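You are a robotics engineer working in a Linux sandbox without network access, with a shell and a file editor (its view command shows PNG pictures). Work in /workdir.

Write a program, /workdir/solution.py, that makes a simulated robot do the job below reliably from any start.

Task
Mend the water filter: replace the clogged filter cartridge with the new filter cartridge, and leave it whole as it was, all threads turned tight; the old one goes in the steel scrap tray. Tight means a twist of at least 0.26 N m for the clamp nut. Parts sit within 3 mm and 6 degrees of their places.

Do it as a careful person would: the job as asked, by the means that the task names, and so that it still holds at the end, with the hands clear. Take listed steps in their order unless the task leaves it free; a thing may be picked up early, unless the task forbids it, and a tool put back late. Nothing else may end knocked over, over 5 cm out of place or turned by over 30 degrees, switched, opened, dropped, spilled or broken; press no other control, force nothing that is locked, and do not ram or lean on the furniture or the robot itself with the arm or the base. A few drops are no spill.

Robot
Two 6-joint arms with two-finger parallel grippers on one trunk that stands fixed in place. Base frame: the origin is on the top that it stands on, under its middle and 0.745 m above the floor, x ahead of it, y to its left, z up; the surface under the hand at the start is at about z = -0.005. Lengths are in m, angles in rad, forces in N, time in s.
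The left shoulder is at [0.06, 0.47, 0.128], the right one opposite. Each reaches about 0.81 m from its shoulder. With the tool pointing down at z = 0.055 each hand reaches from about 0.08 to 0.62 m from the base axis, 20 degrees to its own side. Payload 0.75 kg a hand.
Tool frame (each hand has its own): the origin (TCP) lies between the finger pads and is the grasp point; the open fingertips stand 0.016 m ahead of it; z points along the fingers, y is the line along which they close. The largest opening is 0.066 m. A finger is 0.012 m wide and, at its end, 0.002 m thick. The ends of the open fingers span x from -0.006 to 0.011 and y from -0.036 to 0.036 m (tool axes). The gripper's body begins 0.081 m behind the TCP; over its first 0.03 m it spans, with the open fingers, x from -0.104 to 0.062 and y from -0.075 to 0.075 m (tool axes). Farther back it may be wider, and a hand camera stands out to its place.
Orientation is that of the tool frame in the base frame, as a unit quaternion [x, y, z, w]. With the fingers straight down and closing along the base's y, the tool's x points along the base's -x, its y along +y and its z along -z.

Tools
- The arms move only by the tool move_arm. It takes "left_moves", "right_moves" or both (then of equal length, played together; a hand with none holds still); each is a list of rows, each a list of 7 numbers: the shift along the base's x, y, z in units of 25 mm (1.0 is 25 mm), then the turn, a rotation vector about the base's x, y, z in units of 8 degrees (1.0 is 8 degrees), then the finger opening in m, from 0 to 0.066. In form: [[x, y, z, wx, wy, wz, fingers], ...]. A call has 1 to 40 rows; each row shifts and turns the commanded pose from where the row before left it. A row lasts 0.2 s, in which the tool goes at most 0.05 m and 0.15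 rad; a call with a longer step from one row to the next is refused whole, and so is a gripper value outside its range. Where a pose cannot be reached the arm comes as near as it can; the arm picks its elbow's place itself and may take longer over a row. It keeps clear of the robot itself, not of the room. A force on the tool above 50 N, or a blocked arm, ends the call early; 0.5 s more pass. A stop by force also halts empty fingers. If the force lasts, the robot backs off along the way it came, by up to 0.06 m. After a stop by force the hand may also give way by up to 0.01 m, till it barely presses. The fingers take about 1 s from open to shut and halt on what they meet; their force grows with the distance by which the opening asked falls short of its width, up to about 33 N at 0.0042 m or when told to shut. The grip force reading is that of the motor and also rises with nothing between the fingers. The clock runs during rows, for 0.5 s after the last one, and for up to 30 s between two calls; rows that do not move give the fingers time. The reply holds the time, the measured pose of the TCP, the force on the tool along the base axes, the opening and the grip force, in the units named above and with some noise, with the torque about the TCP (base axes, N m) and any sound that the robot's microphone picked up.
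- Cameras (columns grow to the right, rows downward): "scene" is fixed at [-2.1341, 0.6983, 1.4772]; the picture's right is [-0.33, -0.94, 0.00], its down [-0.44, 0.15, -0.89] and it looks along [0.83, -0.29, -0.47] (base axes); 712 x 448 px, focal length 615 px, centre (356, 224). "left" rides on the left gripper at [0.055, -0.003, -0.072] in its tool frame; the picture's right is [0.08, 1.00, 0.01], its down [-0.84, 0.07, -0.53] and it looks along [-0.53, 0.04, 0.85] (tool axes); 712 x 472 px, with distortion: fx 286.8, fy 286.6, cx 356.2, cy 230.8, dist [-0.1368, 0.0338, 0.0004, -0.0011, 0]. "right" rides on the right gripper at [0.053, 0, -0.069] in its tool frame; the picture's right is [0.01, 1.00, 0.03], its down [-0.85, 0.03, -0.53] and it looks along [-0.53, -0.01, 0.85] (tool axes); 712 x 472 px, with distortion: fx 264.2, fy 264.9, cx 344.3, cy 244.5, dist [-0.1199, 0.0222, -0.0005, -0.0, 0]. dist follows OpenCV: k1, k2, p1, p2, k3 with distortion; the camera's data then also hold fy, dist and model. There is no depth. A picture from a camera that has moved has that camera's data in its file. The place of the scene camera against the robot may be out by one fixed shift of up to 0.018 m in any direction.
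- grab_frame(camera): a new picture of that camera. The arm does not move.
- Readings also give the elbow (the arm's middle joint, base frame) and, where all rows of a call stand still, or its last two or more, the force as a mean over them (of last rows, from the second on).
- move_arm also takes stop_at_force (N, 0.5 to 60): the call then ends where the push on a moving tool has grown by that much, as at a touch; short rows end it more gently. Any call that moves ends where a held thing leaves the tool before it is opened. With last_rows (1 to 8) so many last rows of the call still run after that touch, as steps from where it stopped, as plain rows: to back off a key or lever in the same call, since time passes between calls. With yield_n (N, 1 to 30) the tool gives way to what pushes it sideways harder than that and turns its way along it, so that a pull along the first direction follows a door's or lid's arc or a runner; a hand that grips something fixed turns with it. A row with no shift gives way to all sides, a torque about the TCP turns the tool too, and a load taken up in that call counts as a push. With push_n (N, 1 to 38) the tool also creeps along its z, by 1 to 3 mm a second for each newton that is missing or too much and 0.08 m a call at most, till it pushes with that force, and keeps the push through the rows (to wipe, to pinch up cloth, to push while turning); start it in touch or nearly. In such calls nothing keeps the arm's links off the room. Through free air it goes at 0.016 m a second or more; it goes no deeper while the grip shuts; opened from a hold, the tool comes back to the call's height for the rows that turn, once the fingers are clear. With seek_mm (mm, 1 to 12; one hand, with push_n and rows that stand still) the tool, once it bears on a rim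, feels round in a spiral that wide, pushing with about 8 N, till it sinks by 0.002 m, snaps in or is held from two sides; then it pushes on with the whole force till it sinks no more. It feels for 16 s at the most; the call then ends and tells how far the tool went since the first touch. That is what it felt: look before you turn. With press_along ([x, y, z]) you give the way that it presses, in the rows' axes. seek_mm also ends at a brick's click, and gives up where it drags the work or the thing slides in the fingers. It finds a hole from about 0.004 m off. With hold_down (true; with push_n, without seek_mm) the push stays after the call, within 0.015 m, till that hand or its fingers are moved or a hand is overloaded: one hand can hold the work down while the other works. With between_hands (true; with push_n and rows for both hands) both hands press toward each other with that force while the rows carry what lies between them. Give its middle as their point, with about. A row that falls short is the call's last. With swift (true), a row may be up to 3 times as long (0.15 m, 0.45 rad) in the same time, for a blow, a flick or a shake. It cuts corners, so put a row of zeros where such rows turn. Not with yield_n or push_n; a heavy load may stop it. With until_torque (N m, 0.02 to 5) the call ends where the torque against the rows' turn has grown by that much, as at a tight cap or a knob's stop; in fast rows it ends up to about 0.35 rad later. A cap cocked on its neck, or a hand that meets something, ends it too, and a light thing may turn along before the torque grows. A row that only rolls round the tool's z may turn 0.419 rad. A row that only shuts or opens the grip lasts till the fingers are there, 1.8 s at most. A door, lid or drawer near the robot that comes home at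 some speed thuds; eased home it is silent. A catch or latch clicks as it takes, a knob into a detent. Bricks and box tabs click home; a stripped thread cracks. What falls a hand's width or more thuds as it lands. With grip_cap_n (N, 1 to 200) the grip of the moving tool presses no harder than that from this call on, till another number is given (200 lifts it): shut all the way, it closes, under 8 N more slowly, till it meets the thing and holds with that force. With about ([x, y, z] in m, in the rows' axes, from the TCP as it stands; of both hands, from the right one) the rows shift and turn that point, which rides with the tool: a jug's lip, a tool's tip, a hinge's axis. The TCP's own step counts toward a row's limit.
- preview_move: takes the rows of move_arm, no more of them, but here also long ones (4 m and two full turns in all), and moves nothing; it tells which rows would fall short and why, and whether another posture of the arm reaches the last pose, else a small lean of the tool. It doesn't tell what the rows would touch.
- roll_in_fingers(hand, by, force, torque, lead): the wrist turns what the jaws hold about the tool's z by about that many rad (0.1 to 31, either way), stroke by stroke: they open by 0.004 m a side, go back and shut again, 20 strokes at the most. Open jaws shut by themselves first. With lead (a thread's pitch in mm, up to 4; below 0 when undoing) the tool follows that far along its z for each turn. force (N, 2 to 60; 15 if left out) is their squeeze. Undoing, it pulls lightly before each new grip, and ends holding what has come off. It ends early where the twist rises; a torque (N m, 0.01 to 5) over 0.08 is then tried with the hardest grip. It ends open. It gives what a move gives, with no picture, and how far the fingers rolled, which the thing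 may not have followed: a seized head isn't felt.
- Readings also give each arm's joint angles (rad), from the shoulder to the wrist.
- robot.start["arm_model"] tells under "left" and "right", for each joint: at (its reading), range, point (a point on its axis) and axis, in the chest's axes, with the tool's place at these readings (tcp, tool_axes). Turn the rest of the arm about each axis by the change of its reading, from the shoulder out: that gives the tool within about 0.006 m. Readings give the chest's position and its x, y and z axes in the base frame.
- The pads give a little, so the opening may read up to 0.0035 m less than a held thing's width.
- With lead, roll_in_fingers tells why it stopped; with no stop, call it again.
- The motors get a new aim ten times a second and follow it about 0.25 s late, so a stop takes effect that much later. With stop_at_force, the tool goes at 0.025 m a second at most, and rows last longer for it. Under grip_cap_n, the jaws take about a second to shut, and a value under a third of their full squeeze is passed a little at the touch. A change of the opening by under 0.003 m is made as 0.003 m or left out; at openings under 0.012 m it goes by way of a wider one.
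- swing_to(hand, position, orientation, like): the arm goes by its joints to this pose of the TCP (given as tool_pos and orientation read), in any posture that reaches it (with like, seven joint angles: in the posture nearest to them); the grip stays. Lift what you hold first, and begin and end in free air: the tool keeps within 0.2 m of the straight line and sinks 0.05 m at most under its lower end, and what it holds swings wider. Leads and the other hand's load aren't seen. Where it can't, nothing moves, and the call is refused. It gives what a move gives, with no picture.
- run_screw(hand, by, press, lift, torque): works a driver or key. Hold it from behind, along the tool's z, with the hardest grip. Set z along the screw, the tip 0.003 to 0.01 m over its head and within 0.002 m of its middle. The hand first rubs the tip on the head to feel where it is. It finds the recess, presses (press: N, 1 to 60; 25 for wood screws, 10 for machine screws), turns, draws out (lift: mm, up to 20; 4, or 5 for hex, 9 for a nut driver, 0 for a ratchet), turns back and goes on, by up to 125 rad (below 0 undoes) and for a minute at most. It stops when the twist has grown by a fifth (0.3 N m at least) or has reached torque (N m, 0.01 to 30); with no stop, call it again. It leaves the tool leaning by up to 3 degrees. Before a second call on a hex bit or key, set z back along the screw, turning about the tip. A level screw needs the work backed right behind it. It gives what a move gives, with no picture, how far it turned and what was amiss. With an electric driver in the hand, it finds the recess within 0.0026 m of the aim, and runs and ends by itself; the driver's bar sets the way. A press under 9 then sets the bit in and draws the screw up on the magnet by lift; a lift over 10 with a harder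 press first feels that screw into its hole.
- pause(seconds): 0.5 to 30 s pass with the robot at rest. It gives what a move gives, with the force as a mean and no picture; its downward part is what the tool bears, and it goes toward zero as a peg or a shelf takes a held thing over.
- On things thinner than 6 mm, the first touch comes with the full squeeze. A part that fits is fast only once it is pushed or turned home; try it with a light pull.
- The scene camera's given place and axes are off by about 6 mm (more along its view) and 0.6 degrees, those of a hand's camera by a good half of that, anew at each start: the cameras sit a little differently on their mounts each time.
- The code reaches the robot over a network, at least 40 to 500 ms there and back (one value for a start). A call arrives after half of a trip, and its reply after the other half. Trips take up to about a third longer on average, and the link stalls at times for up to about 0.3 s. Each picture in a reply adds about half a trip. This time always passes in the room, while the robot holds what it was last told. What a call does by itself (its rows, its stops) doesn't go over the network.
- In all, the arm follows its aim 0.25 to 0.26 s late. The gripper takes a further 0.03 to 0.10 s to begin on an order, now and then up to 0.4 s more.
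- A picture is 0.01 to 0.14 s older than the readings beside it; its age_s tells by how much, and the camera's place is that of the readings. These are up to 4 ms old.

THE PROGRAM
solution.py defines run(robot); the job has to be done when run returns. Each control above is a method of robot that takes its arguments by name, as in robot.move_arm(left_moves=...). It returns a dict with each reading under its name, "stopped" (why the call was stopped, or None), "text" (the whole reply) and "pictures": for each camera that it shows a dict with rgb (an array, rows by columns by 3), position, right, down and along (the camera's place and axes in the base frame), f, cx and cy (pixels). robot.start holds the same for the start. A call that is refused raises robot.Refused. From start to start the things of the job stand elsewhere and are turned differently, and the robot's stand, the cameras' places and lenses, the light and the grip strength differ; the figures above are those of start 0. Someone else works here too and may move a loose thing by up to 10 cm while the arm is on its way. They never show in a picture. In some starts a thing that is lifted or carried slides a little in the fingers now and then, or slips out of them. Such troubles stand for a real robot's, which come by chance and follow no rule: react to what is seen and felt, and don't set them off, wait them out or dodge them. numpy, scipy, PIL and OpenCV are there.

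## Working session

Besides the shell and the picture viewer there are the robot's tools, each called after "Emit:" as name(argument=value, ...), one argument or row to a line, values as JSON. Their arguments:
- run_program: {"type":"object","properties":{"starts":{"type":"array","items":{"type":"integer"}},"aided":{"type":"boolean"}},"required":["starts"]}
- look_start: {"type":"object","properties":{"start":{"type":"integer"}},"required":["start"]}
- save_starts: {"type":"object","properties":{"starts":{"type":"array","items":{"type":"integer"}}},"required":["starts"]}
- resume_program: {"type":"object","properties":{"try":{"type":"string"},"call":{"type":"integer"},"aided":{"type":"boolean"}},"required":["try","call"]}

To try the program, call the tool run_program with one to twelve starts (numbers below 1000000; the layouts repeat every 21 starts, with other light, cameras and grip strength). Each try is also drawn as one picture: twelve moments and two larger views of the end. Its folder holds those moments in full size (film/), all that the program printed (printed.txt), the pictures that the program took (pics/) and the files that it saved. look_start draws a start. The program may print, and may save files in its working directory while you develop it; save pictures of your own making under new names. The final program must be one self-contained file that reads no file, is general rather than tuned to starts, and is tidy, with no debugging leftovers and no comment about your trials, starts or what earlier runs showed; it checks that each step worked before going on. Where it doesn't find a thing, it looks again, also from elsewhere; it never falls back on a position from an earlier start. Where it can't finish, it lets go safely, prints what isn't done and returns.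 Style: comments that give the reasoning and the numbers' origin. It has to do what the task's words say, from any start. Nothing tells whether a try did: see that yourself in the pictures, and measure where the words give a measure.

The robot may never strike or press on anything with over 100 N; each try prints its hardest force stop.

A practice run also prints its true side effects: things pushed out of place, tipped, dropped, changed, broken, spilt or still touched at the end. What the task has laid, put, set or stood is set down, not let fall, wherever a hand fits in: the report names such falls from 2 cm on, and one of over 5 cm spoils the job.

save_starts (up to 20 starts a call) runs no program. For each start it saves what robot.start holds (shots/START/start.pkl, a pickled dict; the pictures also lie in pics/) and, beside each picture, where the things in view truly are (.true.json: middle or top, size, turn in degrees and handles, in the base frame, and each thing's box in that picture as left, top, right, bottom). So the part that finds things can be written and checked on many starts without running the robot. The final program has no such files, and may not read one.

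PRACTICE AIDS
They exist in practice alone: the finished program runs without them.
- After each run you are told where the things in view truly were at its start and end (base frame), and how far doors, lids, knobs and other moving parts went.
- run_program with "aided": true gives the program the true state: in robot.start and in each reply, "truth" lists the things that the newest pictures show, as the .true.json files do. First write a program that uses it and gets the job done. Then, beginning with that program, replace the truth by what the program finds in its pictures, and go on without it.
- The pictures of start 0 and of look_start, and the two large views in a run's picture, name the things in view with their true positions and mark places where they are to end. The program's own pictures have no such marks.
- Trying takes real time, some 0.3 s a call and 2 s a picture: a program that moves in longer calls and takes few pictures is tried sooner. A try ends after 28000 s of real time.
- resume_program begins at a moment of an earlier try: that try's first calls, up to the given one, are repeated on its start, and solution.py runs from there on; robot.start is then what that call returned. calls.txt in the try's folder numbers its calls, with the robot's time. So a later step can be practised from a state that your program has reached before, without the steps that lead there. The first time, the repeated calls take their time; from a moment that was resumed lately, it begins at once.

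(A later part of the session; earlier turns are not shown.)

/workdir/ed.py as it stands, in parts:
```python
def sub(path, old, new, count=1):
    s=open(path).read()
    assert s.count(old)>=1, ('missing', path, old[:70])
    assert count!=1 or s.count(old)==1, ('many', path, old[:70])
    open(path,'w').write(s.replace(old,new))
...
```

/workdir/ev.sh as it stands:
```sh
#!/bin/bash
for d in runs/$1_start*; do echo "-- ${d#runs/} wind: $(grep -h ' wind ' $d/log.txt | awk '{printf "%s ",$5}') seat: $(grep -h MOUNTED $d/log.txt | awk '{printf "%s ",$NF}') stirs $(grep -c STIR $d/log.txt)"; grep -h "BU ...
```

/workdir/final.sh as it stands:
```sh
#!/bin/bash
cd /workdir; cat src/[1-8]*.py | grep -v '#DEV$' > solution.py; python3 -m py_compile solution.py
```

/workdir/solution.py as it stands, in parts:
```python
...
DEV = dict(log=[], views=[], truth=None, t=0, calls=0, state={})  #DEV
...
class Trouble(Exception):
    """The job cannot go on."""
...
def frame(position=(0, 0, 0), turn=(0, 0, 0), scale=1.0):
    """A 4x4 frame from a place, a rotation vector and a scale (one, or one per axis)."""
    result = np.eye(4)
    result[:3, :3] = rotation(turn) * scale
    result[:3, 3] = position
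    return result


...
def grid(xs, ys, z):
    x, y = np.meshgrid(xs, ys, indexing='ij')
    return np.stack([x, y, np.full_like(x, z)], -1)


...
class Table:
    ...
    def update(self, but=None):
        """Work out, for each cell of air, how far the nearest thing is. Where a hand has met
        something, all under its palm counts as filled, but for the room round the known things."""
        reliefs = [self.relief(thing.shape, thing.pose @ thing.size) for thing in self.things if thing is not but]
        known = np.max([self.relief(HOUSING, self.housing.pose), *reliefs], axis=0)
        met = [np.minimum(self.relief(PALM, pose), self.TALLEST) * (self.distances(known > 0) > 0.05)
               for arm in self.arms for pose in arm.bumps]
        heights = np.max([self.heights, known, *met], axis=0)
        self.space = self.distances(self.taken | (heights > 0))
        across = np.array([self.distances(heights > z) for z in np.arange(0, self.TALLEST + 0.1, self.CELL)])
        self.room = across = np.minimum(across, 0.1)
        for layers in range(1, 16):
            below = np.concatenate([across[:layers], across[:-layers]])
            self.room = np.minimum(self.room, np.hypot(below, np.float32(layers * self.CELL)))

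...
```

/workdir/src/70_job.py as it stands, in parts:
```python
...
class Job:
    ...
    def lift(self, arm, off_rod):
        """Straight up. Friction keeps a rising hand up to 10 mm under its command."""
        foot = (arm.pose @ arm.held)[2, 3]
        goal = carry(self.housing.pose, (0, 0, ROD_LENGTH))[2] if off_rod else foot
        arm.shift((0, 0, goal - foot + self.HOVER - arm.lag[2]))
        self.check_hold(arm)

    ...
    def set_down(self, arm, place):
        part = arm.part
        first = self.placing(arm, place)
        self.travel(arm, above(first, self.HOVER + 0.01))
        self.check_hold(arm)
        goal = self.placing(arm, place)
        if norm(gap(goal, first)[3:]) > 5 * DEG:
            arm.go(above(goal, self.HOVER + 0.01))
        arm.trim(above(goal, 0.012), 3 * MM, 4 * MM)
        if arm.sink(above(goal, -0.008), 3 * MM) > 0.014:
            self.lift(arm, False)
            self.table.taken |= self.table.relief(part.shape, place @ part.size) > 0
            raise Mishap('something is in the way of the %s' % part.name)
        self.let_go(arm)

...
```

```bash
cd /workdir && cat > blind.py <<'E'
# dev only: wipe a tall neighbour from the map, to try the way out of an unforeseen contact
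_stock, _free, _park = Job.take_stock, Job.free_place, Job.park
def stock(self):
    _stock(self); T = self.table; G = grid(T.XS, T.YS, 0)[..., :2]
    n, lab, st, cen = cv2.connectedComponentsWithStats((T.heights > 0).astype('u1'))
    for k in range(1, n):
        c = G[lab == k].mean(0)
        if st[k, 4] < 900 and T.heights[lab == k].max() > 0.115 and 0.15 < c[0] < 0.52 and 0 < c[1] < 0.4:
            for off in ((-0.1, 0), (-0.085, 0), (-0.06, 0.06), (-0.06, -0.06), (-0.09, 0.06), (0, 0.075), (0, -0.075), (0.095, 0)):
                p = c + off
                if T.space[tuple(((p - T.CORNER) / T.CELL).astype(int))] > 0.024:
                    DEV['first'] = frame((*p, T.level)); T.heights[lab == k] = 0; T.taken[lab == k] = False; T.update(); print('blind', c, p)
                    return
    raise Trouble('no tall neighbour')
def free_place(self, arm, handing_over=False):
    return DEV.pop('first') if 'first' in DEV else _free(self, arm, handing_over)
def park(self, part):
    if part is self.baffle: self.to_do = []; raise Trouble('enough')
    _park(self, part)
Job.take_stock, Job.free_place, Job.park = stock, free_place, park
E
./build.sh src/70_job.py blind.py; grep -c "" solution.py; grep " stroke\|=====" runs/021_start112/log.txt | head -14 | cut -c1-60
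```

```text
1911
[46 113s v20] ===== undo_nut []
[56 136s v21]   stroke 97.3 twist -0.06 [ 0.3 -0.5  9. ] 34.
[62 151s v21]   stroke 98.3 twist -0.05 [-0.1  5.1 -0.8] 34.
[66 163s v21]   stroke 99.2 twist -0.01 [-0.9  3.8  8.5] 34.
[72 178s v21]   stroke 100.2 twist -0.06 [-1.3  4.6  1.7] 34
[77 192s v21]   stroke 101.1 twist -0.01 [-0.5  6.2  5.1] 34
[84 208s v21]   stroke 102.0 twist -0.05 [ 0.8 -2.5  0.8] 34
[90 223s v21]   stroke 103.0 twist -0.03 [0.4 0.6 1.6] 34.3 
[101 244s v21]   stroke 103.9 twist -0.04 [0.6 0.  5.1] 34.7
[108 253s v22] ===== park ['clamp nut']
[123 278s v24] ===== park ['sealing collar']
[153 328s v28] ===== park ['filter bowl']
[184 383s v32] ===== park ['baffle disc']
[211 430s v36] ===== scrap ['clogged cartridge']
```

Emit:
run_program(
  starts=[112,116,118,122,2,23,19,14],
  aided=true,
)

```text
start 112: the program ran to its end; ended at 380 s after 176 calls; force stops 0; side effects: wax after tipped; wax after was pushed out of place; picture: runs/022_start112/film.png
truly, at the start (base frame, m): filter cartridge middle [0.182, -0.17, 0.025], turned 83.0 degrees; baffle disc middle [0.208, 0.102, 0.111], turned -96.0 degrees; filter bowl middle [0.208, 0.102, 0.085], turned -96.0 degrees; sealing collar middle [0.208, 0.102, 0.133], turned -96.0 degrees; clamp nut middle [0.208, 0.102, 0.152], turned 49.0 degrees; clogged filter cartridge middle [0.208, 0.102, 0.074], turned -96.0 degrees; steel scrap tray top [0.216, -0.341, -0.001], turned -110.0 degrees; strip box middle [0.432, 0.153, 0.095], turned 20.0 degrees; after-wax oil bottle middle [0.317, 0.279, 0.049], turned 47.0 degrees; steel scrap tray middle [0.216, -0.341, 0.009], turned -110.0 degrees; leaflet middle [0.4, -0.498, 0.133], turned -95.0 degrees
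truly, at the end (base frame, m): filter cartridge middle [0.182, -0.17, 0.025], turned 83.0 degrees; baffle disc middle [0.208, 0.102, 0.111], turned -96.0 degrees; filter bowl middle [0.089, 0.222, 0.036], turned -97.0 degrees; sealing collar middle [0.308, 0.302, 0.002], turned -106.0 degrees; clamp nut middle [0.22, 0.279, 0.006], turned 7.0 degrees; clogged filter cartridge middle [0.208, 0.102, 0.074], turned -96.0 degrees; steel scrap tray top [0.216, -0.341, -0.001], turned -110.0 degrees; steel scrap tray middle [0.216, -0.341, 0.009], turned -110.0 degrees; strip box middle [0.432, 0.153, 0.095], turned 20.0 degrees; after-wax oil bottle middle [0.334, 0.21, 0.015], turned 14.0 degrees; leaflet middle [0.4, -0.498, 0.133], turned -95.0 degrees
blind [0.3218 0.2766] [0.2218 0.2766]
Stopped: enough. Not done: .

start 116: the program ran to its end; ended at 106 s after 45 calls; force stops 0; side effects: none; picture: runs/022_start116/film.png
truly, at the start (base frame, m): filter cartridge middle [0.122, 0.027, 0.022], turned 82.0 degrees; baffle disc middle [0.23, 0.121, 0.104], turned -97.0 degrees; filter bowl middle [0.23, 0.121, 0.079], turned -97.0 degrees; sealing collar middle [0.23, 0.121, 0.124], turned -97.0 degrees; clamp nut middle [0.23, 0.121, 0.14], turned -96.0 degrees; clogged filter cartridge middle [0.23, 0.121, 0.068], turned -97.0 degrees; steel scrap tray top [0.123, -0.153, -0.001], turned 99.0 degrees; steel scrap tray middle [0.123, -0.153, 0.011], turned 99.0 degrees
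truly, at the end (base frame, m): filter cartridge middle [0.122, 0.027, 0.022], turned 82.0 degrees; baffle disc middle [0.23, 0.121, 0.104], turned -97.0 degrees; filter bowl middle [0.23, 0.121, 0.079], turned -97.0 degrees; sealing collar middle [0.23, 0.121, 0.124], turned -97.0 degrees; clamp nut middle [0.23, 0.121, 0.14], turned -96.0 degrees; clogged filter cartridge middle [0.23, 0.121, 0.068], turned -97.0 degrees; steel scrap tray top [0.123, -0.153, -0.001], turned 99.0 degrees; leaflet middle [0.399, -0.475, 0.125], turned -105.0 degrees; steel scrap tray middle [0.123, -0.153, 0.011], turned 99.0 degrees
Stopped: no tall neighbour. Not done: the whole job.

start 118: the program ran to its end; ended at 99 s after 45 calls; force stops 0; side effects: none; picture: runs/022_start118/film.png
truly, at the start (base frame, m): filter cartridge middle [0.182, -0.095, 0.02], turned -47.0 degrees; baffle disc middle [0.249, 0.089, 0.104], turned -92.0 degrees; filter bowl middle [0.249, 0.089, 0.079], turned -92.0 degrees; sealing collar middle [0.249, 0.089, 0.125], turned -92.0 degrees; clamp nut middle [0.249, 0.089, 0.143], turned 163.0 degrees; clogged filter cartridge middle [0.249, 0.089, 0.068], turned -92.0 degrees; steel scrap tray top [0.321, -0.213, -0.004], turned -19.0 degrees; steel scrap tray middle [0.321, -0.213, 0.006], turned -19.0 degrees
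truly, at the end (base frame, m): filter cartridge middle [0.182, -0.095, 0.02], turned -47.0 degrees; baffle disc middle [0.249, 0.089, 0.104], turned -92.0 degrees; filter bowl middle [0.249, 0.089, 0.079], turned -92.0 degrees; sealing collar middle [0.249, 0.089, 0.125], turned -92.0 degrees; clamp nut middle [0.249, 0.089, 0.143], turned 163.0 degrees; clogged filter cartridge middle [0.249, 0.089, 0.068], turned -92.0 degrees; steel scrap tray top [0.321, -0.213, -0.004], turned -19.0 degrees; steel scrap tray middle [0.321, -0.213, 0.006], turned -19.0 degrees; leaflet middle [0.536, -0.398, 0.116], turned -90.0 degrees
Stopped: no tall neighbour. Not done: the whole job.

start 122: the program ran to its end; ended at 102 s after 45 calls; force stops 0; side effects: none; picture: runs/022_start122/film.png
truly, at the start (base frame, m): filter cartridge middle [0.218, -0.267, 0.027], turned 161.0 degrees; baffle disc middle [0.185, 0.075, 0.114], turned -88.0 degrees; filter bowl middle [0.185, 0.075, 0.088], turned -88.0 degrees; sealing collar middle [0.185, 0.075, 0.136], turned -88.0 degrees; clamp nut middle [0.185, 0.075, 0.153], turned -88.0 degrees; clogged filter cartridge middle [0.185, 0.075, 0.076], turned -88.0 degrees; steel scrap tray top [0.271, -0.391, 0.002], turned -97.0 degrees; steel scrap tray middle [0.271, -0.391, 0.014], turned -97.0 degrees; leaflet middle [0.544, -0.389, 0.127], turned -98.0 degrees
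truly, at the end (base frame, m): filter cartridge middle [0.218, -0.267, 0.027], turned 161.0 degrees; baffle disc middle [0.185, 0.075, 0.114], turned -88.0 degrees; filter bowl middle [0.185, 0.075, 0.088], turned -88.0 degrees; sealing collar middle [0.185, 0.075, 0.136], turned -88.0 degrees; clamp nut middle [0.185, 0.075, 0.153], turned -88.0 degrees; clogged filter cartridge middle [0.185, 0.075, 0.076], turned -88.0 degrees; steel scrap tray top [0.271, -0.391, 0.002], turned -97.0 degrees; steel scrap tray middle [0.271, -0.391, 0.014], turned -97.0 degrees; leaflet middle [0.544, -0.389, 0.127], turned -98.0 degrees
Stopped: no tall neighbour. Not done: the whole job.

start 2: the program ran to its end; ended at 389 s after 178 calls; force stops 0; side effects: none; picture: runs/022_start2/film.png
truly, at the start (base frame, m): filter cartridge middle [0.163, -0.042, 0.024], turned -36.0 degrees; baffle disc middle [0.15, 0.182, 0.104], turned -83.0 degrees; filter bowl middle [0.15, 0.182, 0.08], turned -83.0 degrees; sealing collar middle [0.15, 0.182, 0.124], turned -83.0 degrees; clamp nut middle [0.15, 0.182, 0.143], turned -113.0 degrees; clogged filter cartridge middle [0.15, 0.182, 0.069], turned -83.0 degrees; steel scrap tray top [0.275, -0.313, 0.001], turned -68.0 degrees; rose wax refill middle [0.296, 0.297, 0.05], turned -131.0 degrees; steel scrap tray middle [0.275, -0.313, 0.011], turned -68.0 degrees
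truly, at the end (base frame, m): filter cartridge middle [0.163, -0.042, 0.024], turned -36.0 degrees; baffle disc middle [0.15, 0.182, 0.104], turned -83.0 degrees; filter bowl middle [0.035, 0.224, 0.035], turned 143.0 degrees; sealing collar middle [0.474, 0.117, 0.003], turned -113.0 degrees; clamp nut middle [0.203, 0.303, 0.007], turned 68.0 degrees; clogged filter cartridge middle [0.15, 0.182, 0.069], turned -83.0 degrees; steel scrap tray top [0.275, -0.313, 0.001], turned -68.0 degrees; steel scrap tray middle [0.275, -0.313, 0.011], turned -68.0 degrees; leaflet middle [0.468, -0.423, 0.122], turned -86.0 degrees
blind [0.2992 0.2988] [0.1992 0.2988]
Stopped: enough. Not done: .

start 23: the program ran to its end; ended at 103 s after 45 calls; force stops 0; side effects: none; picture: runs/022_start23/film.png
truly, at the start (base frame, m): filter cartridge middle [0.163, -0.042, 0.024], turned -36.0 degrees; baffle disc middle [0.15, 0.182, 0.104], turned -83.0 degrees; filter bowl middle [0.15, 0.182, 0.08], turned -83.0 degrees; sealing collar middle [0.15, 0.182, 0.124], turned -83.0 degrees; clamp nut middle [0.15, 0.182, 0.143], turned -113.0 degrees; clogged filter cartridge middle [0.15, 0.182, 0.069], turned -83.0 degrees; steel scrap tray top [0.276, -0.313, 0.001], turned -68.0 degrees; leaflet middle [0.468, -0.423, 0.122], turned -86.0 degrees; steel scrap tray middle [0.276, -0.313, 0.011], turned -68.0 degrees; lotion bottle middle [0.298, -0.111, 0.087], turned -3.0 degrees
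truly, at the end (base frame, m): filter cartridge middle [0.163, -0.042, 0.024], turned -36.0 degrees; baffle disc middle [0.15, 0.182, 0.104], turned -83.0 degrees; filter bowl middle [0.15, 0.182, 0.08], turned -83.0 degrees; sealing collar middle [0.15, 0.182, 0.124], turned -83.0 degrees; clamp nut middle [0.15, 0.182, 0.143], turned -113.0 degrees; clogged filter cartridge middle [0.15, 0.182, 0.069], turned -83.0 degrees; steel scrap tray top [0.276, -0.313, 0.001], turned -68.0 degrees; lotion bottle middle [0.298, -0.111, 0.087], turned -3.0 degrees; steel scrap tray middle [0.276, -0.313, 0.011], turned -68.0 degrees; leaflet middle [0.468, -0.423, 0.122], turned -86.0 degrees
Stopped: no tall neighbour. Not done: the whole job.

start 19: the program ran to its end; ended at 387 s after 185 calls; force stops 0; side effects: none; picture: runs/022_start19/film.png
truly, at the start (base frame, m): filter cartridge middle [0.332, -0.105, 0.021], turned 56.0 degrees; baffle disc middle [0.201, 0.137, 0.109], turned -89.0 degrees; filter bowl middle [0.201, 0.137, 0.083], turned -89.0 degrees; sealing collar middle [0.201, 0.137, 0.131], turned -89.0 degrees; clamp nut middle [0.201, 0.137, 0.149], turned -89.0 degrees; clogged filter cartridge middle [0.201, 0.137, 0.071], turned -89.0 degrees; steel scrap tray top [0.064, -0.257, -0.004], turned -86.0 degrees; washing-up liquid middle [0.376, 0.266, 0.104], turned -13.0 degrees; polish remover pump middle [0.311, -0.335, 0.066], turned 39.0 degrees; steel scrap tray middle [0.064, -0.257, 0.007], turned -86.0 degrees
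truly, at the end (base frame, m): filter cartridge middle [0.332, -0.105, 0.021], turned 56.0 degrees; baffle disc middle [0.201, 0.137, 0.109], turned -89.0 degrees; filter bowl middle [0.064, 0.221, 0.033], turned -45.0 degrees; sealing collar middle [0.346, 0.18, -0.001], turned -44.0 degrees; clamp nut middle [0.282, 0.269, 0.002], turned 52.0 degrees; clogged filter cartridge middle [0.201, 0.137, 0.071], turned -89.0 degrees; steel scrap tray top [0.064, -0.257, -0.004], turned -86.0 degrees; polish remover pump middle [0.311, -0.335, 0.066], turned 39.0 degrees; washing-up liquid middle [0.39, 0.273, 0.104], turned -16.0 degrees; steel scrap tray middle [0.064, -0.257, 0.007], turned -86.0 degrees
blind [0.3851 0.2692] [0.2851 0.2692]
Stopped: enough. Not done: .

start 14: the program ran to its end; ended at 97 s after 45 calls; force stops 0; side effects: none; picture: runs/022_start14/film.png
truly, at the start (base frame, m): filter cartridge middle [0.24, 0.075, 0.023], turned -50.0 degrees; baffle disc middle [0.125, 0.18, 0.105], turned -84.0 degrees; filter bowl middle [0.125, 0.18, 0.08], turned -84.0 degrees; clamp nut middle [0.125, 0.18, 0.145], turned 173.0 degrees; clogged filter cartridge middle [0.125, 0.18, 0.069], turned -84.0 degrees; washing-up liquid middle [0.293, -0.629, 0.108], turned -62.0 degrees; leaflet middle [0.46, -0.278, 0.12], turned -76.0 degrees
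truly, at the end (base frame, m): filter cartridge middle [0.24, 0.075, 0.023], turned -50.0 degrees; baffle disc middle [0.125, 0.18, 0.105], turned -84.0 degrees; filter bowl middle [0.125, 0.18, 0.08], turned -84.0 degrees; clamp nut middle [0.125, 0.18, 0.145], turned 173.0 degrees; clogged filter cartridge middle [0.125, 0.18, 0.069], turned -84.0 degrees; steel scrap tray top [0.058, -0.194, -0.001], turned -92.0 degrees; leaflet middle [0.46, -0.278, 0.12], turned -76.0 degrees; steel scrap tray middle [0.058, -0.194, 0.009], turned -92.0 degrees; washing-up liquid middle [0.293, -0.629, 0.108], turned -62.0 degrees
Stopped: no tall neighbour. Not done: the whole job.
```

```bash
cd /workdir; ./ev.sh 022 120 6; grep -n "trim\|sink\|travel\|=====" runs/022_start19/log.txt | sed -n 8,40p | cut -c1-150
```

```text
-- 022_start112 wind:  seat:  stirs 0
-- 022_start116 wind:  seat:  stirs 0
-- 022_start118 wind:  seat:  stirs 0
-- 022_start122 wind:  seat:  stirs 0
-- 022_start14 wind:  seat:  stirs 0
-- 022_start19 wind:  seat:  stirs 0
-- 022_start2 wind:  seat:  stirs 0
[126 v28] MISHAP something is in the way of the sealing collar
[129 v29] BUMP left [296.5 274.7 52. ] [-4.5 -0.8 37.7]
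[130 v29] MISHAP something is in the way of the left hand
-- 022_start23 wind:  seat:  stirs 0
36:[70 171s v21]   trim 0 [-0.6  0.2  1.6] [0.  0.2 0. ] lag [ 2.1 -5.2 -0.5]
38:[77 187s v21]   trim 3 [ 0.1 -0.1 -0.9] [-0.2  0.1  0.2] lag [ 2.1 -5.2  0.2]
40:[81 200s v21]   trim 0 [ 0.3  0.3 -0.1] [-0.1 -0.4  0. ] lag [ 2.3 -4.8  0. ]
42:[85 212s v21]   trim 0 [0.7 0.2 0.6] [ 0.2 -0.2  0. ] lag [ 2.7 -4.9 -0.2]
44:[92 228s v21]   trim 0 [ 0.1 -0.1  1.1] [ 0.  -0.4  0. ] lag [ 2.1 -5.2  0.2]
46:[99 243s v21]   trim 0 [-0.2  0.7  0.9] [-0.1 -0.3  0. ] lag [ 1.8 -4.4  0. ]
49:[106 254s v22] ===== park ['clamp nut']
50:[106 254s v22]   travel left [285.5 269.6  46.1] 30 cost 0.00 height 0.192
52:[110 263s v23]   trim 2 [ 0.7  0.3 -3.8] [0.  0.1 0. ] lag [ 2.5 -1.2 -4.3]
53:[117 272s v23]   sink 7 [-0.6  0.  -8.5] [ 0.1  0.1 -0.2] lag [ 1.6 -1.6 -6. ] pressed 7.5 [ 0.7  0.1 10.3]
56:[121 278s v24] ===== park ['sealing collar']
57:[121 278s v24]   travel left [207.7 135.9 183. ] -45 cost 0.10 height 0.203
60:[126 289s v25]   trim 3 [ 0.1  0.1 -1.1] [-0.   0.1  0.1] lag [ 2.1 -1.5 -5. ]
61:[131 295s v25]   sink 5 [ 0.3  0.3 -0.6] [-0.2  0.1  0.1] lag [ 3.  -1.3 -5.1] pressed 0.9 [ 0.7 -0.7  3.3]
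65:[134 300s v26]   travel left [351.9 180.   49.1] 0 cost 0.10 height 0.210
67:[139 311s v27]   trim 3 [ 1.2  0.  -0.7] [ 0.1 -0.2  0.2] lag [ 4.4 -0.2 -4. ]
68:[146 319s v27]   sink 7 [-0.9 -0.5 -7.1] [ 0.2  0.3 -0. ] lag [ 1.  -1.7 -7.4] pressed 6.6 [-0.2  0.7  9.3]
71:[150 326s v28] ===== park ['filter bowl']
72:[150 326s v28]   travel left [207.7 135.9 169. ] -45 cost 0.10 height 0.189
75:[155 336s v29]   trim 3 [-0.3  0.  -0.3] [-0.2  0.1 -0.3] lag [ 1.  -1.2 -3.7]
76:[163 347s v29]   sink 8 [ 0.  -0.7  1.6] [-0.   0.1  0.2] lag [ 2.3 -1.5 -3.1] pressed 0.1 [ 0.9 -1.7  2.5]
80:[166 353s v30]   travel left [ 70.8 219.8  98.5] 0 cost 0.02 height 0.239
82:[170 362s v31]   trim 2 [ 0.2 -0.2 -2. ] [0.2 0.4 0. ] lag [ 1.9 -2.1 -3.4]
83:[178 372s v31]   sink 8 [ 0.3  0.4 -3.5] [-0.1  0.   0.1] lag [ 1.8 -1.1 -5. ] pressed 4.1 [-0.8 -1.1  6.6]
86:[182 378s v32] ===== park ['baffle disc']
101:[182 378s v32] ===== put_away ['']
102:[182 378s v32] ===== put_away ['']
103:[182 378s v32] ===== back_off ['']
104:[184 382s v32] ===== travel ['', '']
105:[184 382s v32]   travel left [220. 290. 350.] 0 cost 0.00 height 0.350
```

```bash
cd /workdir && python3 - <<'E'
from ed import *
p='src/70_job.py'
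if 'arm.bumps' not in open(p).read():
  sub(p,'''> 0.014:
            self.lift(arm, False)
''','''> 0.014:
            arm.bumps.append(arm.pose)
            self.lift(arm, False)
''')
E
./final.sh && awk 'length>120' solution.py | wc -l && cp solution.py final_v3.py && ./build.sh && grep -c "blind" solution.py
```

```text
0
0
```

Emit:
run_program(
  starts=[123,124,125,126,127,128,129,130,131,132,133,134],
)

```text
start 123: the program ran to its end; ended at 890 s after 567 calls; force stops 0; side effects: none; picture: runs/023_start123/film.png
truly, at the start (base frame, m): filter cartridge middle [0.103, -0.077, 0.028], turned -97.0 degrees; baffle disc middle [0.139, 0.164, 0.113], turned -88.0 degrees; filter bowl middle [0.139, 0.164, 0.087], turned -88.0 degrees; clamp nut middle [0.139, 0.164, 0.152], turned 136.0 degrees; clogged filter cartridge middle [0.139, 0.164, 0.076], turned -88.0 degrees; steel scrap tray top [0.21, -0.155, 0.003], turned 69.0 degrees; aloe wax refill middle [0.207, 0.319, 0.053], turned -130.0 degrees; leaflet middle [0.476, -0.376, 0.138], turned -84.0 degrees; washing-up liquid middle [0.277, 0.068, 0.112], turned -66.0 degrees; polish remover pump middle [0.193, -0.652, 0.074], turned -49.0 degrees
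truly, at the end (base frame, m): filter cartridge middle [0.139, 0.165, 0.076], turned 54.0 degrees; baffle disc middle [0.139, 0.165, 0.113], turned -88.0 degrees; filter bowl middle [0.14, 0.165, 0.087], turned -89.0 degrees; clamp nut middle [0.139, 0.164, 0.151], turned -14.0 degrees; clogged filter cartridge middle [0.208, -0.154, 0.032], turned -119.0 degrees; steel scrap tray top [0.21, -0.155, 0.003], turned 69.0 degrees; aloe wax refill middle [0.207, 0.319, 0.053], turned -130.0 degrees; washing-up liquid middle [0.277, 0.068, 0.112], turned -66.0 degrees; steel scrap tray middle [0.21, -0.155, 0.013], turned 69.0 degrees; leaflet middle [0.476, -0.376, 0.138], turned -84.0 degrees
The filter is mended; the clamp nut bore a twist of 0.64 N m.

start 124: the program ran to its end; ended at 1146 s after 638 calls; force stops 0; side effects: none; picture: runs/023_start124/film.png
truly, at the start (base frame, m): filter cartridge middle [0.332, -0.105, 0.021], turned 56.0 degrees; baffle disc middle [0.201, 0.137, 0.109], turned -89.0 degrees; filter bowl middle [0.201, 0.137, 0.083], turned -89.0 degrees; sealing collar middle [0.201, 0.137, 0.131], turned -89.0 degrees; clamp nut middle [0.201, 0.137, 0.149], turned -89.0 degrees; clogged filter cartridge middle [0.201, 0.137, 0.071], turned -89.0 degrees; steel scrap tray top [0.064, -0.257, -0.004], turned -86.0 degrees; polish remover pump middle [0.311, -0.335, 0.066], turned 39.0 degrees; steel scrap tray middle [0.064, -0.257, 0.007], turned -86.0 degrees
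truly, at the end (base frame, m): filter cartridge middle [0.201, 0.137, 0.071], turned -35.0 degrees; baffle disc middle [0.201, 0.137, 0.109], turned -87.0 degrees; filter bowl middle [0.202, 0.138, 0.083], turned -89.0 degrees; sealing collar middle [0.201, 0.137, 0.131], turned -89.0 degrees; clamp nut middle [0.201, 0.137, 0.149], turned -141.0 degrees; clogged filter cartridge middle [0.064, -0.254, 0.025], turned 75.0 degrees; steel scrap tray top [0.064, -0.257, -0.004], turned -86.0 degrees; polish remover pump middle [0.311, -0.335, 0.066], turned 39.0 degrees; steel scrap tray middle [0.064, -0.257, 0.007], turned -86.0 degrees
The filter is mended; the clamp nut bore a twist of 0.67 N m.

start 125: the program ran to its end; ended at 1237 s after 657 calls; force stops 0; side effects: none; picture: runs/023_start125/film.png
truly, at the start (base frame, m): filter cartridge middle [0.321, 0.023, 0.019], turned -9.0 degrees; baffle disc middle [0.254, 0.173, 0.095], turned -92.0 degrees; filter bowl middle [0.254, 0.173, 0.072], turned -92.0 degrees; sealing collar middle [0.254, 0.173, 0.114], turned -92.0 degrees; clamp nut middle [0.254, 0.173, 0.131], turned 58.0 degrees; clogged filter cartridge middle [0.254, 0.173, 0.062], turned -92.0 degrees; steel scrap tray top [0.099, -0.284, -0.003], turned -91.0 degrees; lotion tube middle [0.385, 0.307, 0.053], turned -35.0 degrees; steel scrap tray middle [0.099, -0.284, 0.008], turned -91.0 degrees
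truly, at the end (base frame, m): filter cartridge middle [0.255, 0.173, 0.062], turned -85.0 degrees; baffle disc middle [0.254, 0.174, 0.095], turned -94.0 degrees; filter bowl middle [0.254, 0.173, 0.072], turned -76.0 degrees; sealing collar middle [0.254, 0.173, 0.114], turned -94.0 degrees; clamp nut middle [0.254, 0.173, 0.129], turned 173.0 degrees; clogged filter cartridge middle [0.103, -0.286, 0.023], turned -15.0 degrees; steel scrap tray top [0.099, -0.284, -0.003], turned -91.0 degrees; lotion tube middle [0.385, 0.307, 0.053], turned -35.0 degrees; steel scrap tray middle [0.099, -0.284, 0.008], turned -91.0 degrees; leaflet middle [0.536, -0.437, 0.127], turned -93.0 degrees
The filter is mended; the clamp nut bore a twist of 0.61 N m.

start 126: the program ran to its end; ended at 965 s after 598 calls; force stops 0; side effects: none; picture: runs/023_start126/film.png
truly, at the start (base frame, m): filter cartridge middle [0.059, -0.102, 0.024], turned 166.0 degrees; baffle disc middle [0.19, 0.074, 0.108], turned -83.0 degrees; filter bowl middle [0.19, 0.074, 0.083], turned -83.0 degrees; sealing collar middle [0.19, 0.074, 0.13], turned -83.0 degrees; clamp nut middle [0.19, 0.074, 0.148], turned -101.0 degrees; clogged filter cartridge middle [0.19, 0.074, 0.071], turned -83.0 degrees; steel scrap tray top [0.331, -0.188, -0.001], turned 95.0 degrees; steel scrap tray middle [0.331, -0.188, 0.011], turned 95.0 degrees
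truly, at the end (base frame, m): filter cartridge middle [0.19, 0.073, 0.071], turned -164.0 degrees; baffle disc middle [0.189, 0.073, 0.108], turned 50.0 degrees; filter bowl middle [0.189, 0.073, 0.083], turned -83.0 degrees; sealing collar middle [0.19, 0.074, 0.13], turned -82.0 degrees; clamp nut middle [0.19, 0.074, 0.147], turned -179.0 degrees; clogged filter cartridge middle [0.329, -0.189, 0.028], turned -84.0 degrees; steel scrap tray top [0.331, -0.188, -0.001], turned 95.0 degrees; steel scrap tray middle [0.331, -0.188, 0.011], turned 95.0 degrees
The filter is mended; the clamp nut bore a twist of 0.68 N m.

start 127: the program ran to its end; ended at 1094 s after 670 calls; force stops 0; side effects: none; picture: runs/023_start127/film.png
truly, at the start (base frame, m): filter cartridge middle [0.31, 0.006, 0.025], turned -33.0 degrees; baffle disc middle [0.155, 0.098, 0.102], turned -84.0 degrees; filter bowl middle [0.155, 0.098, 0.079], turned -84.0 degrees; sealing collar middle [0.155, 0.098, 0.122], turned -84.0 degrees; clamp nut middle [0.155, 0.098, 0.137], turned -84.0 degrees; clogged filter cartridge middle [0.155, 0.098, 0.069], turned -84.0 degrees; steel scrap tray top [0.175, -0.184, 0.004], turned 138.0 degrees; steel scrap tray middle [0.175, -0.184, 0.015], turned 138.0 degrees; leaflet middle [0.433, -0.393, 0.124], turned -75.0 degrees
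truly, at the end (base frame, m): filter cartridge middle [0.155, 0.098, 0.069], turned -33.0 degrees; baffle disc middle [0.155, 0.098, 0.102], turned -78.0 degrees; filter bowl middle [0.155, 0.098, 0.079], turned 110.0 degrees; sealing collar middle [0.155, 0.098, 0.122], turned -54.0 degrees; clamp nut middle [0.155, 0.098, 0.137], turned 1.0 degrees; clogged filter cartridge middle [0.174, -0.183, 0.03], turned 67.0 degrees; steel scrap tray top [0.175, -0.184, 0.004], turned 138.0 degrees; leaflet middle [0.433, -0.393, 0.124], turned -75.0 degrees; steel scrap tray middle [0.175, -0.184, 0.015], turned 138.0 degrees
The filter is mended; the clamp nut bore a twist of 0.63 N m.

start 128: the program ran to its end; ended at 945 s after 550 calls; force stops 0; side effects: none; picture: runs/023_start128/film.png
truly, at the start (base frame, m): filter cartridge middle [0.163, -0.042, 0.024], turned -36.0 degrees; baffle disc middle [0.15, 0.182, 0.104], turned -83.0 degrees; filter bowl middle [0.15, 0.182, 0.08], turned -83.0 degrees; sealing collar middle [0.15, 0.182, 0.124], turned -83.0 degrees; clamp nut middle [0.15, 0.182, 0.143], turned -113.0 degrees; clogged filter cartridge middle [0.15, 0.182, 0.069], turned -83.0 degrees; steel scrap tray top [0.276, -0.313, 0.001], turned -68.0 degrees; rose wax refill middle [0.296, 0.297, 0.05], turned -131.0 degrees; leaflet middle [0.468, -0.423, 0.122], turned -86.0 degrees; steel scrap tray middle [0.276, -0.313, 0.011], turned -68.0 degrees
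truly, at the end (base frame, m): filter cartridge middle [0.15, 0.182, 0.069], turned -21.0 degrees; baffle disc middle [0.149, 0.183, 0.104], turned -83.0 degrees; filter bowl middle [0.15, 0.182, 0.08], turned -83.0 degrees; sealing collar middle [0.15, 0.183, 0.124], turned -83.0 degrees; clamp nut middle [0.15, 0.182, 0.141], turned 9.0 degrees; clogged filter cartridge middle [0.276, -0.307, 0.028], turned 98.0 degrees; steel scrap tray top [0.276, -0.313, 0.001], turned -68.0 degrees; rose wax refill middle [0.296, 0.297, 0.05], turned -131.0 degrees; steel scrap tray middle [0.276, -0.313, 0.011], turned -68.0 degrees; leaflet middle [0.468, -0.423, 0.122], turned -86.0 degrees
The filter is mended; the clamp nut bore a twist of 0.65 N m.

start 129: the program ran to its end; ended at 874 s after 554 calls; force stops 0; side effects: none; picture: runs/023_start129/film.png
truly, at the start (base frame, m): filter cartridge middle [0.087, 0.089, 0.018], turned 171.0 degrees; filter bowl middle [0.172, 0.167, 0.075], turned -95.0 degrees; clamp nut middle [0.172, 0.167, 0.139], turned 38.0 degrees; clogged filter cartridge middle [0.172, 0.167, 0.064], turned -95.0 degrees; steel scrap tray top [0.024, -0.263, -0.005], turned -77.0 degrees; leaflet middle [0.381, -0.394, 0.133], turned -90.0 degrees; aloe wax refill middle [0.147, -0.631, 0.044], turned 96.0 degrees
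truly, at the end (base frame, m): filter cartridge middle [0.172, 0.167, 0.064], turned 6.0 degrees; baffle disc middle [0.172, 0.167, 0.1], turned -104.0 degrees; filter bowl middle [0.172, 0.166, 0.075], turned -95.0 degrees; clamp nut middle [0.172, 0.167, 0.137], turned -22.0 degrees; clogged filter cartridge middle [0.03, -0.26, 0.022], turned -6.0 degrees; steel scrap tray top [0.024, -0.263, -0.005], turned -77.0 degrees; leaflet middle [0.381, -0.394, 0.133], turned -90.0 degrees; steel scrap tray middle [0.024, -0.263, 0.006], turned -77.0 degrees
The filter is mended; the clamp nut bore a twist of 0.57 N m.

start 130: the program ran to its end; ended at 1121 s after 582 calls; force stops 0; side effects: none; picture: runs/023_start130/film.png
truly, at the start (base frame, m): filter cartridge middle [0.061, -0.086, 0.027], turned 165.0 degrees; baffle disc middle [0.105, 0.233, 0.112], turned -88.0 degrees; filter bowl middle [0.105, 0.233, 0.087], turned -88.0 degrees; sealing collar middle [0.105, 0.233, 0.134], turned -88.0 degrees; clamp nut middle [0.105, 0.233, 0.151], turned -88.0 degrees; clogged filter cartridge middle [0.105, 0.233, 0.075], turned -88.0 degrees; leaflet middle [0.372, -0.361, 0.141], turned -85.0 degrees; steel scrap tray middle [0.137, -0.274, 0.014], turned -86.0 degrees
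truly, at the end (base frame, m): filter cartridge middle [0.106, 0.232, 0.075], turned 150.0 degrees; baffle disc middle [0.105, 0.233, 0.112], turned -73.0 degrees; filter bowl middle [0.105, 0.232, 0.087], turned -90.0 degrees; sealing collar middle [0.106, 0.233, 0.134], turned -89.0 degrees; clamp nut middle [0.105, 0.233, 0.151], turned 175.0 degrees; clogged filter cartridge middle [0.136, -0.276, 0.031], turned 17.0 degrees; steel scrap tray top [0.137, -0.273, 0.003], turned -86.0 degrees; leaflet middle [0.372, -0.361, 0.141], turned -85.0 degrees; steel scrap tray middle [0.137, -0.273, 0.014], turned -86.0 degrees
The filter is mended; the clamp nut bore a twist of 0.69 N m.

start 131: the program ran to its end; ended at 1005 s after 639 calls; force stops 0; side effects: none; picture: runs/023_start131/film.png
truly, at the start (base frame, m): filter cartridge middle [0.321, -0.048, 0.024], turned -39.0 degrees; baffle disc middle [0.171, 0.075, 0.102], turned -88.0 degrees; filter bowl middle [0.171, 0.075, 0.078], turned -88.0 degrees; sealing collar middle [0.171, 0.075, 0.121], turned -88.0 degrees; clamp nut middle [0.171, 0.075, 0.137], turned -88.0 degrees; clogged filter cartridge middle [0.171, 0.075, 0.068], turned -88.0 degrees; steel scrap tray top [0.114, -0.178, 0.002], turned -56.0 degrees; steel scrap tray middle [0.114, -0.178, 0.014], turned -56.0 degrees
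truly, at the end (base frame, m): filter cartridge middle [0.172, 0.076, 0.068], turned -86.0 degrees; baffle disc middle [0.171, 0.076, 0.102], turned -87.0 degrees; filter bowl middle [0.171, 0.075, 0.078], turned -73.0 degrees; sealing collar middle [0.172, 0.075, 0.121], turned -78.0 degrees; clamp nut middle [0.171, 0.075, 0.137], turned -163.0 degrees; clogged filter cartridge middle [0.115, -0.18, 0.028], turned 137.0 degrees; steel scrap tray top [0.114, -0.178, 0.002], turned -56.0 degrees; steel scrap tray middle [0.114, -0.178, 0.014], turned -56.0 degrees; leaflet middle [0.511, -0.475, 0.135], turned -81.0 degrees
The filter is mended; the clamp nut bore a twist of 0.59 N m.

start 132: the program ran to its end; ended at 919 s after 556 calls; force stops 0; side effects: none; picture: runs/023_start132/film.png
truly, at the start (base frame, m): filter cartridge middle [0.103, 0.088, 0.018], turned -17.0 degrees; baffle disc middle [0.209, 0.106, 0.098], turned -92.0 degrees; filter bowl middle [0.209, 0.106, 0.074], turned -92.0 degrees; sealing collar middle [0.209, 0.106, 0.118], turned -92.0 degrees; clamp nut middle [0.209, 0.106, 0.134], turned -92.0 degrees; clogged filter cartridge middle [0.209, 0.106, 0.063], turned -92.0 degrees; steel scrap tray top [0.229, -0.2, -0.005], turned -131.0 degrees; steel scrap tray middle [0.229, -0.2, 0.005], turned -131.0 degrees
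truly, at the end (base frame, m): filter cartridge middle [0.21, 0.106, 0.063], turned -166.0 degrees; baffle disc middle [0.209, 0.107, 0.098], turned -92.0 degrees; filter bowl middle [0.21, 0.106, 0.074], turned -92.0 degrees; sealing collar middle [0.21, 0.106, 0.118], turned -77.0 degrees; clamp nut middle [0.209, 0.106, 0.134], turned -19.0 degrees; clogged filter cartridge middle [0.232, -0.194, 0.022], turned -91.0 degrees; steel scrap tray top [0.229, -0.2, -0.005], turned -131.0 degrees; steel scrap tray middle [0.229, -0.2, 0.005], turned -131.0 degrees; leaflet middle [0.492, -0.425, 0.126], turned -97.0 degrees
The filter is mended; the clamp nut bore a twist of 0.57 N m.

start 133: the program ran to its end; ended at 1019 s after 626 calls; force stops 0; side effects: none; picture: runs/023_start133/film.png
truly, at the start (base frame, m): filter cartridge middle [0.182, -0.17, 0.025], turned 83.0 degrees; baffle disc middle [0.208, 0.102, 0.111], turned -96.0 degrees; filter bowl middle [0.208, 0.102, 0.085], turned -96.0 degrees; sealing collar middle [0.208, 0.102, 0.133], turned -96.0 degrees; clamp nut middle [0.208, 0.102, 0.152], turned 49.0 degrees; clogged filter cartridge middle [0.208, 0.102, 0.074], turned -96.0 degrees; steel scrap tray top [0.216, -0.341, -0.001], turned -110.0 degrees; steel scrap tray middle [0.216, -0.341, 0.009], turned -110.0 degrees
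truly, at the end (base frame, m): filter cartridge middle [0.208, 0.101, 0.074], turned 83.0 degrees; baffle disc middle [0.208, 0.101, 0.111], turned -97.0 degrees; filter bowl middle [0.209, 0.102, 0.085], turned -101.0 degrees; sealing collar middle [0.208, 0.101, 0.133], turned -96.0 degrees; clamp nut middle [0.208, 0.102, 0.151], turned -133.0 degrees; clogged filter cartridge middle [0.211, -0.343, 0.028], turned -6.0 degrees; steel scrap tray top [0.216, -0.341, -0.001], turned -110.0 degrees; steel scrap tray middle [0.216, -0.341, 0.009], turned -110.0 degrees; leaflet middle [0.4, -0.498, 0.133], turned -95.0 degrees
The filter is mended; the clamp nut bore a twist of 0.65 N m.

start 134: the program ran to its end; ended at 1112 s after 623 calls; force stops 0; side effects: none; picture: runs/023_start134/film.png
truly, at the start (base frame, m): filter cartridge middle [0.182, -0.064, 0.025], turned 60.0 degrees; baffle disc middle [0.122, 0.112, 0.103], turned -83.0 degrees; filter bowl middle [0.122, 0.112, 0.079], turned -83.0 degrees; sealing collar middle [0.122, 0.112, 0.122], turned -83.0 degrees; clamp nut middle [0.122, 0.112, 0.139], turned 26.0 degrees; clogged filter cartridge middle [0.122, 0.112, 0.069], turned -83.0 degrees; steel scrap tray top [0.054, -0.173, 0.002], turned -72.0 degrees; cream tube middle [0.23, -0.292, 0.083], turned 136.0 degrees; steel scrap tray middle [0.054, -0.173, 0.014], turned -72.0 degrees; leaflet middle [0.442, -0.362, 0.136], turned -103.0 degrees
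truly, at the end (base frame, m): filter cartridge middle [0.123, 0.112, 0.069], turned 135.0 degrees; baffle disc middle [0.122, 0.113, 0.103], turned -83.0 degrees; filter bowl middle [0.123, 0.113, 0.079], turned -83.0 degrees; sealing collar middle [0.122, 0.112, 0.122], turned -71.0 degrees; clamp nut middle [0.122, 0.112, 0.138], turned -62.0 degrees; clogged filter cartridge middle [0.055, -0.175, 0.029], turned -83.0 degrees; steel scrap tray top [0.054, -0.173, 0.002], turned -72.0 degrees; cream tube middle [0.23, -0.292, 0.083], turned 136.0 degrees; leaflet middle [0.442, -0.362, 0.136], turned -103.0 degrees; steel scrap tray middle [0.054, -0.173, 0.014], turned -72.0 degrees
The filter is mended; the clamp nut bore a twist of 0.68 N m.
```

```bash
cd /workdir && ./ev.sh 023 120 5 | sed 's/wind:.*seat/seat/'; for d in runs/023_*; do echo -n "$(awk '/===== park/{exit} / stroke /{n++} END{print n}' $d/log.txt) "; done; cp -r src src_023
```

```text
-- 023_start123 seat: 2.0 2.4 2.5 2.0 0.9  stirs 0
[562 v65] SHORT left [-0.5 1.9 1.6] [-2.6497 -0.6682 -6.9412] [ 2. -4.3 2.4]
-- 023_start124 seat: 0.3 -0.2 0.3 -0.0 0.8  stirs 2
-- 023_start125 seat: 1.4 -1.4 -0.3 0.3 -0.3  stirs 8
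[242 v43] TIGHT [0. 0. 0. 0. 0. 0. 0.3 0.4 0.5 0.5 3.3]
[276 v50] SEARCH new cartridge 1 14 1.78 [279.7 -64.6 18.9] 1 
-- 023_start126 seat: -0.0 -1.4 -0.7 -0.4 -0.6  stirs 0
[355 v58] SEARCH baffle disc 1 14 2.15 [250.6 265.9 5.2] 0 
-- 023_start127 seat: 1.9 0.7 1.0 2.0 0.6  stirs 3
[394 v57] MISHAP the filter bowl slipped out of the fingers
[402 v60] SEARCH filter bowl 1 14 1.8 [ 56.6 291.2 28.8] 88 
[429 v64] PASS filter bowl 97 0.63 [-6.7 3. 1.1] [0.7 1. 1.3] [1.023 0.089 1.241 0.469 1.091 2.559] [ 0.888 -0.052 1.292
-- 023_start128 seat: 1.5 -1.3 0.7 -0.5 -0.1  stirs 0
-- 023_start129 seat: 0.0 -0.0 1.4 -0.0 -0.6  stirs 2
-- 023_start130 seat: 2.0 -0.9 0.2 -0.0 0.6  stirs 0
-- 023_start131 seat: 1.1 -0.4 1.3 1.0 0.9  stirs 0
-- 023_start132 seat: 1.5 0.8 0.9 1.1 0.0  stirs 0
-- 023_start133 seat: 1.2 -0.6 1.3 -0.3 -0.3  stirs 2
[621 v70] SHORT left [-1.2 2. 2.9] [-2.8539 0.5979 -7.992 ] [ 1.4 -2.2 -0.6]
-- 023_start134 seat: 0.8 -0.6 1.0 -0.2 -0.8  stirs 2
7 10 7 7 9 6 7 9 8 8 8 8 
```

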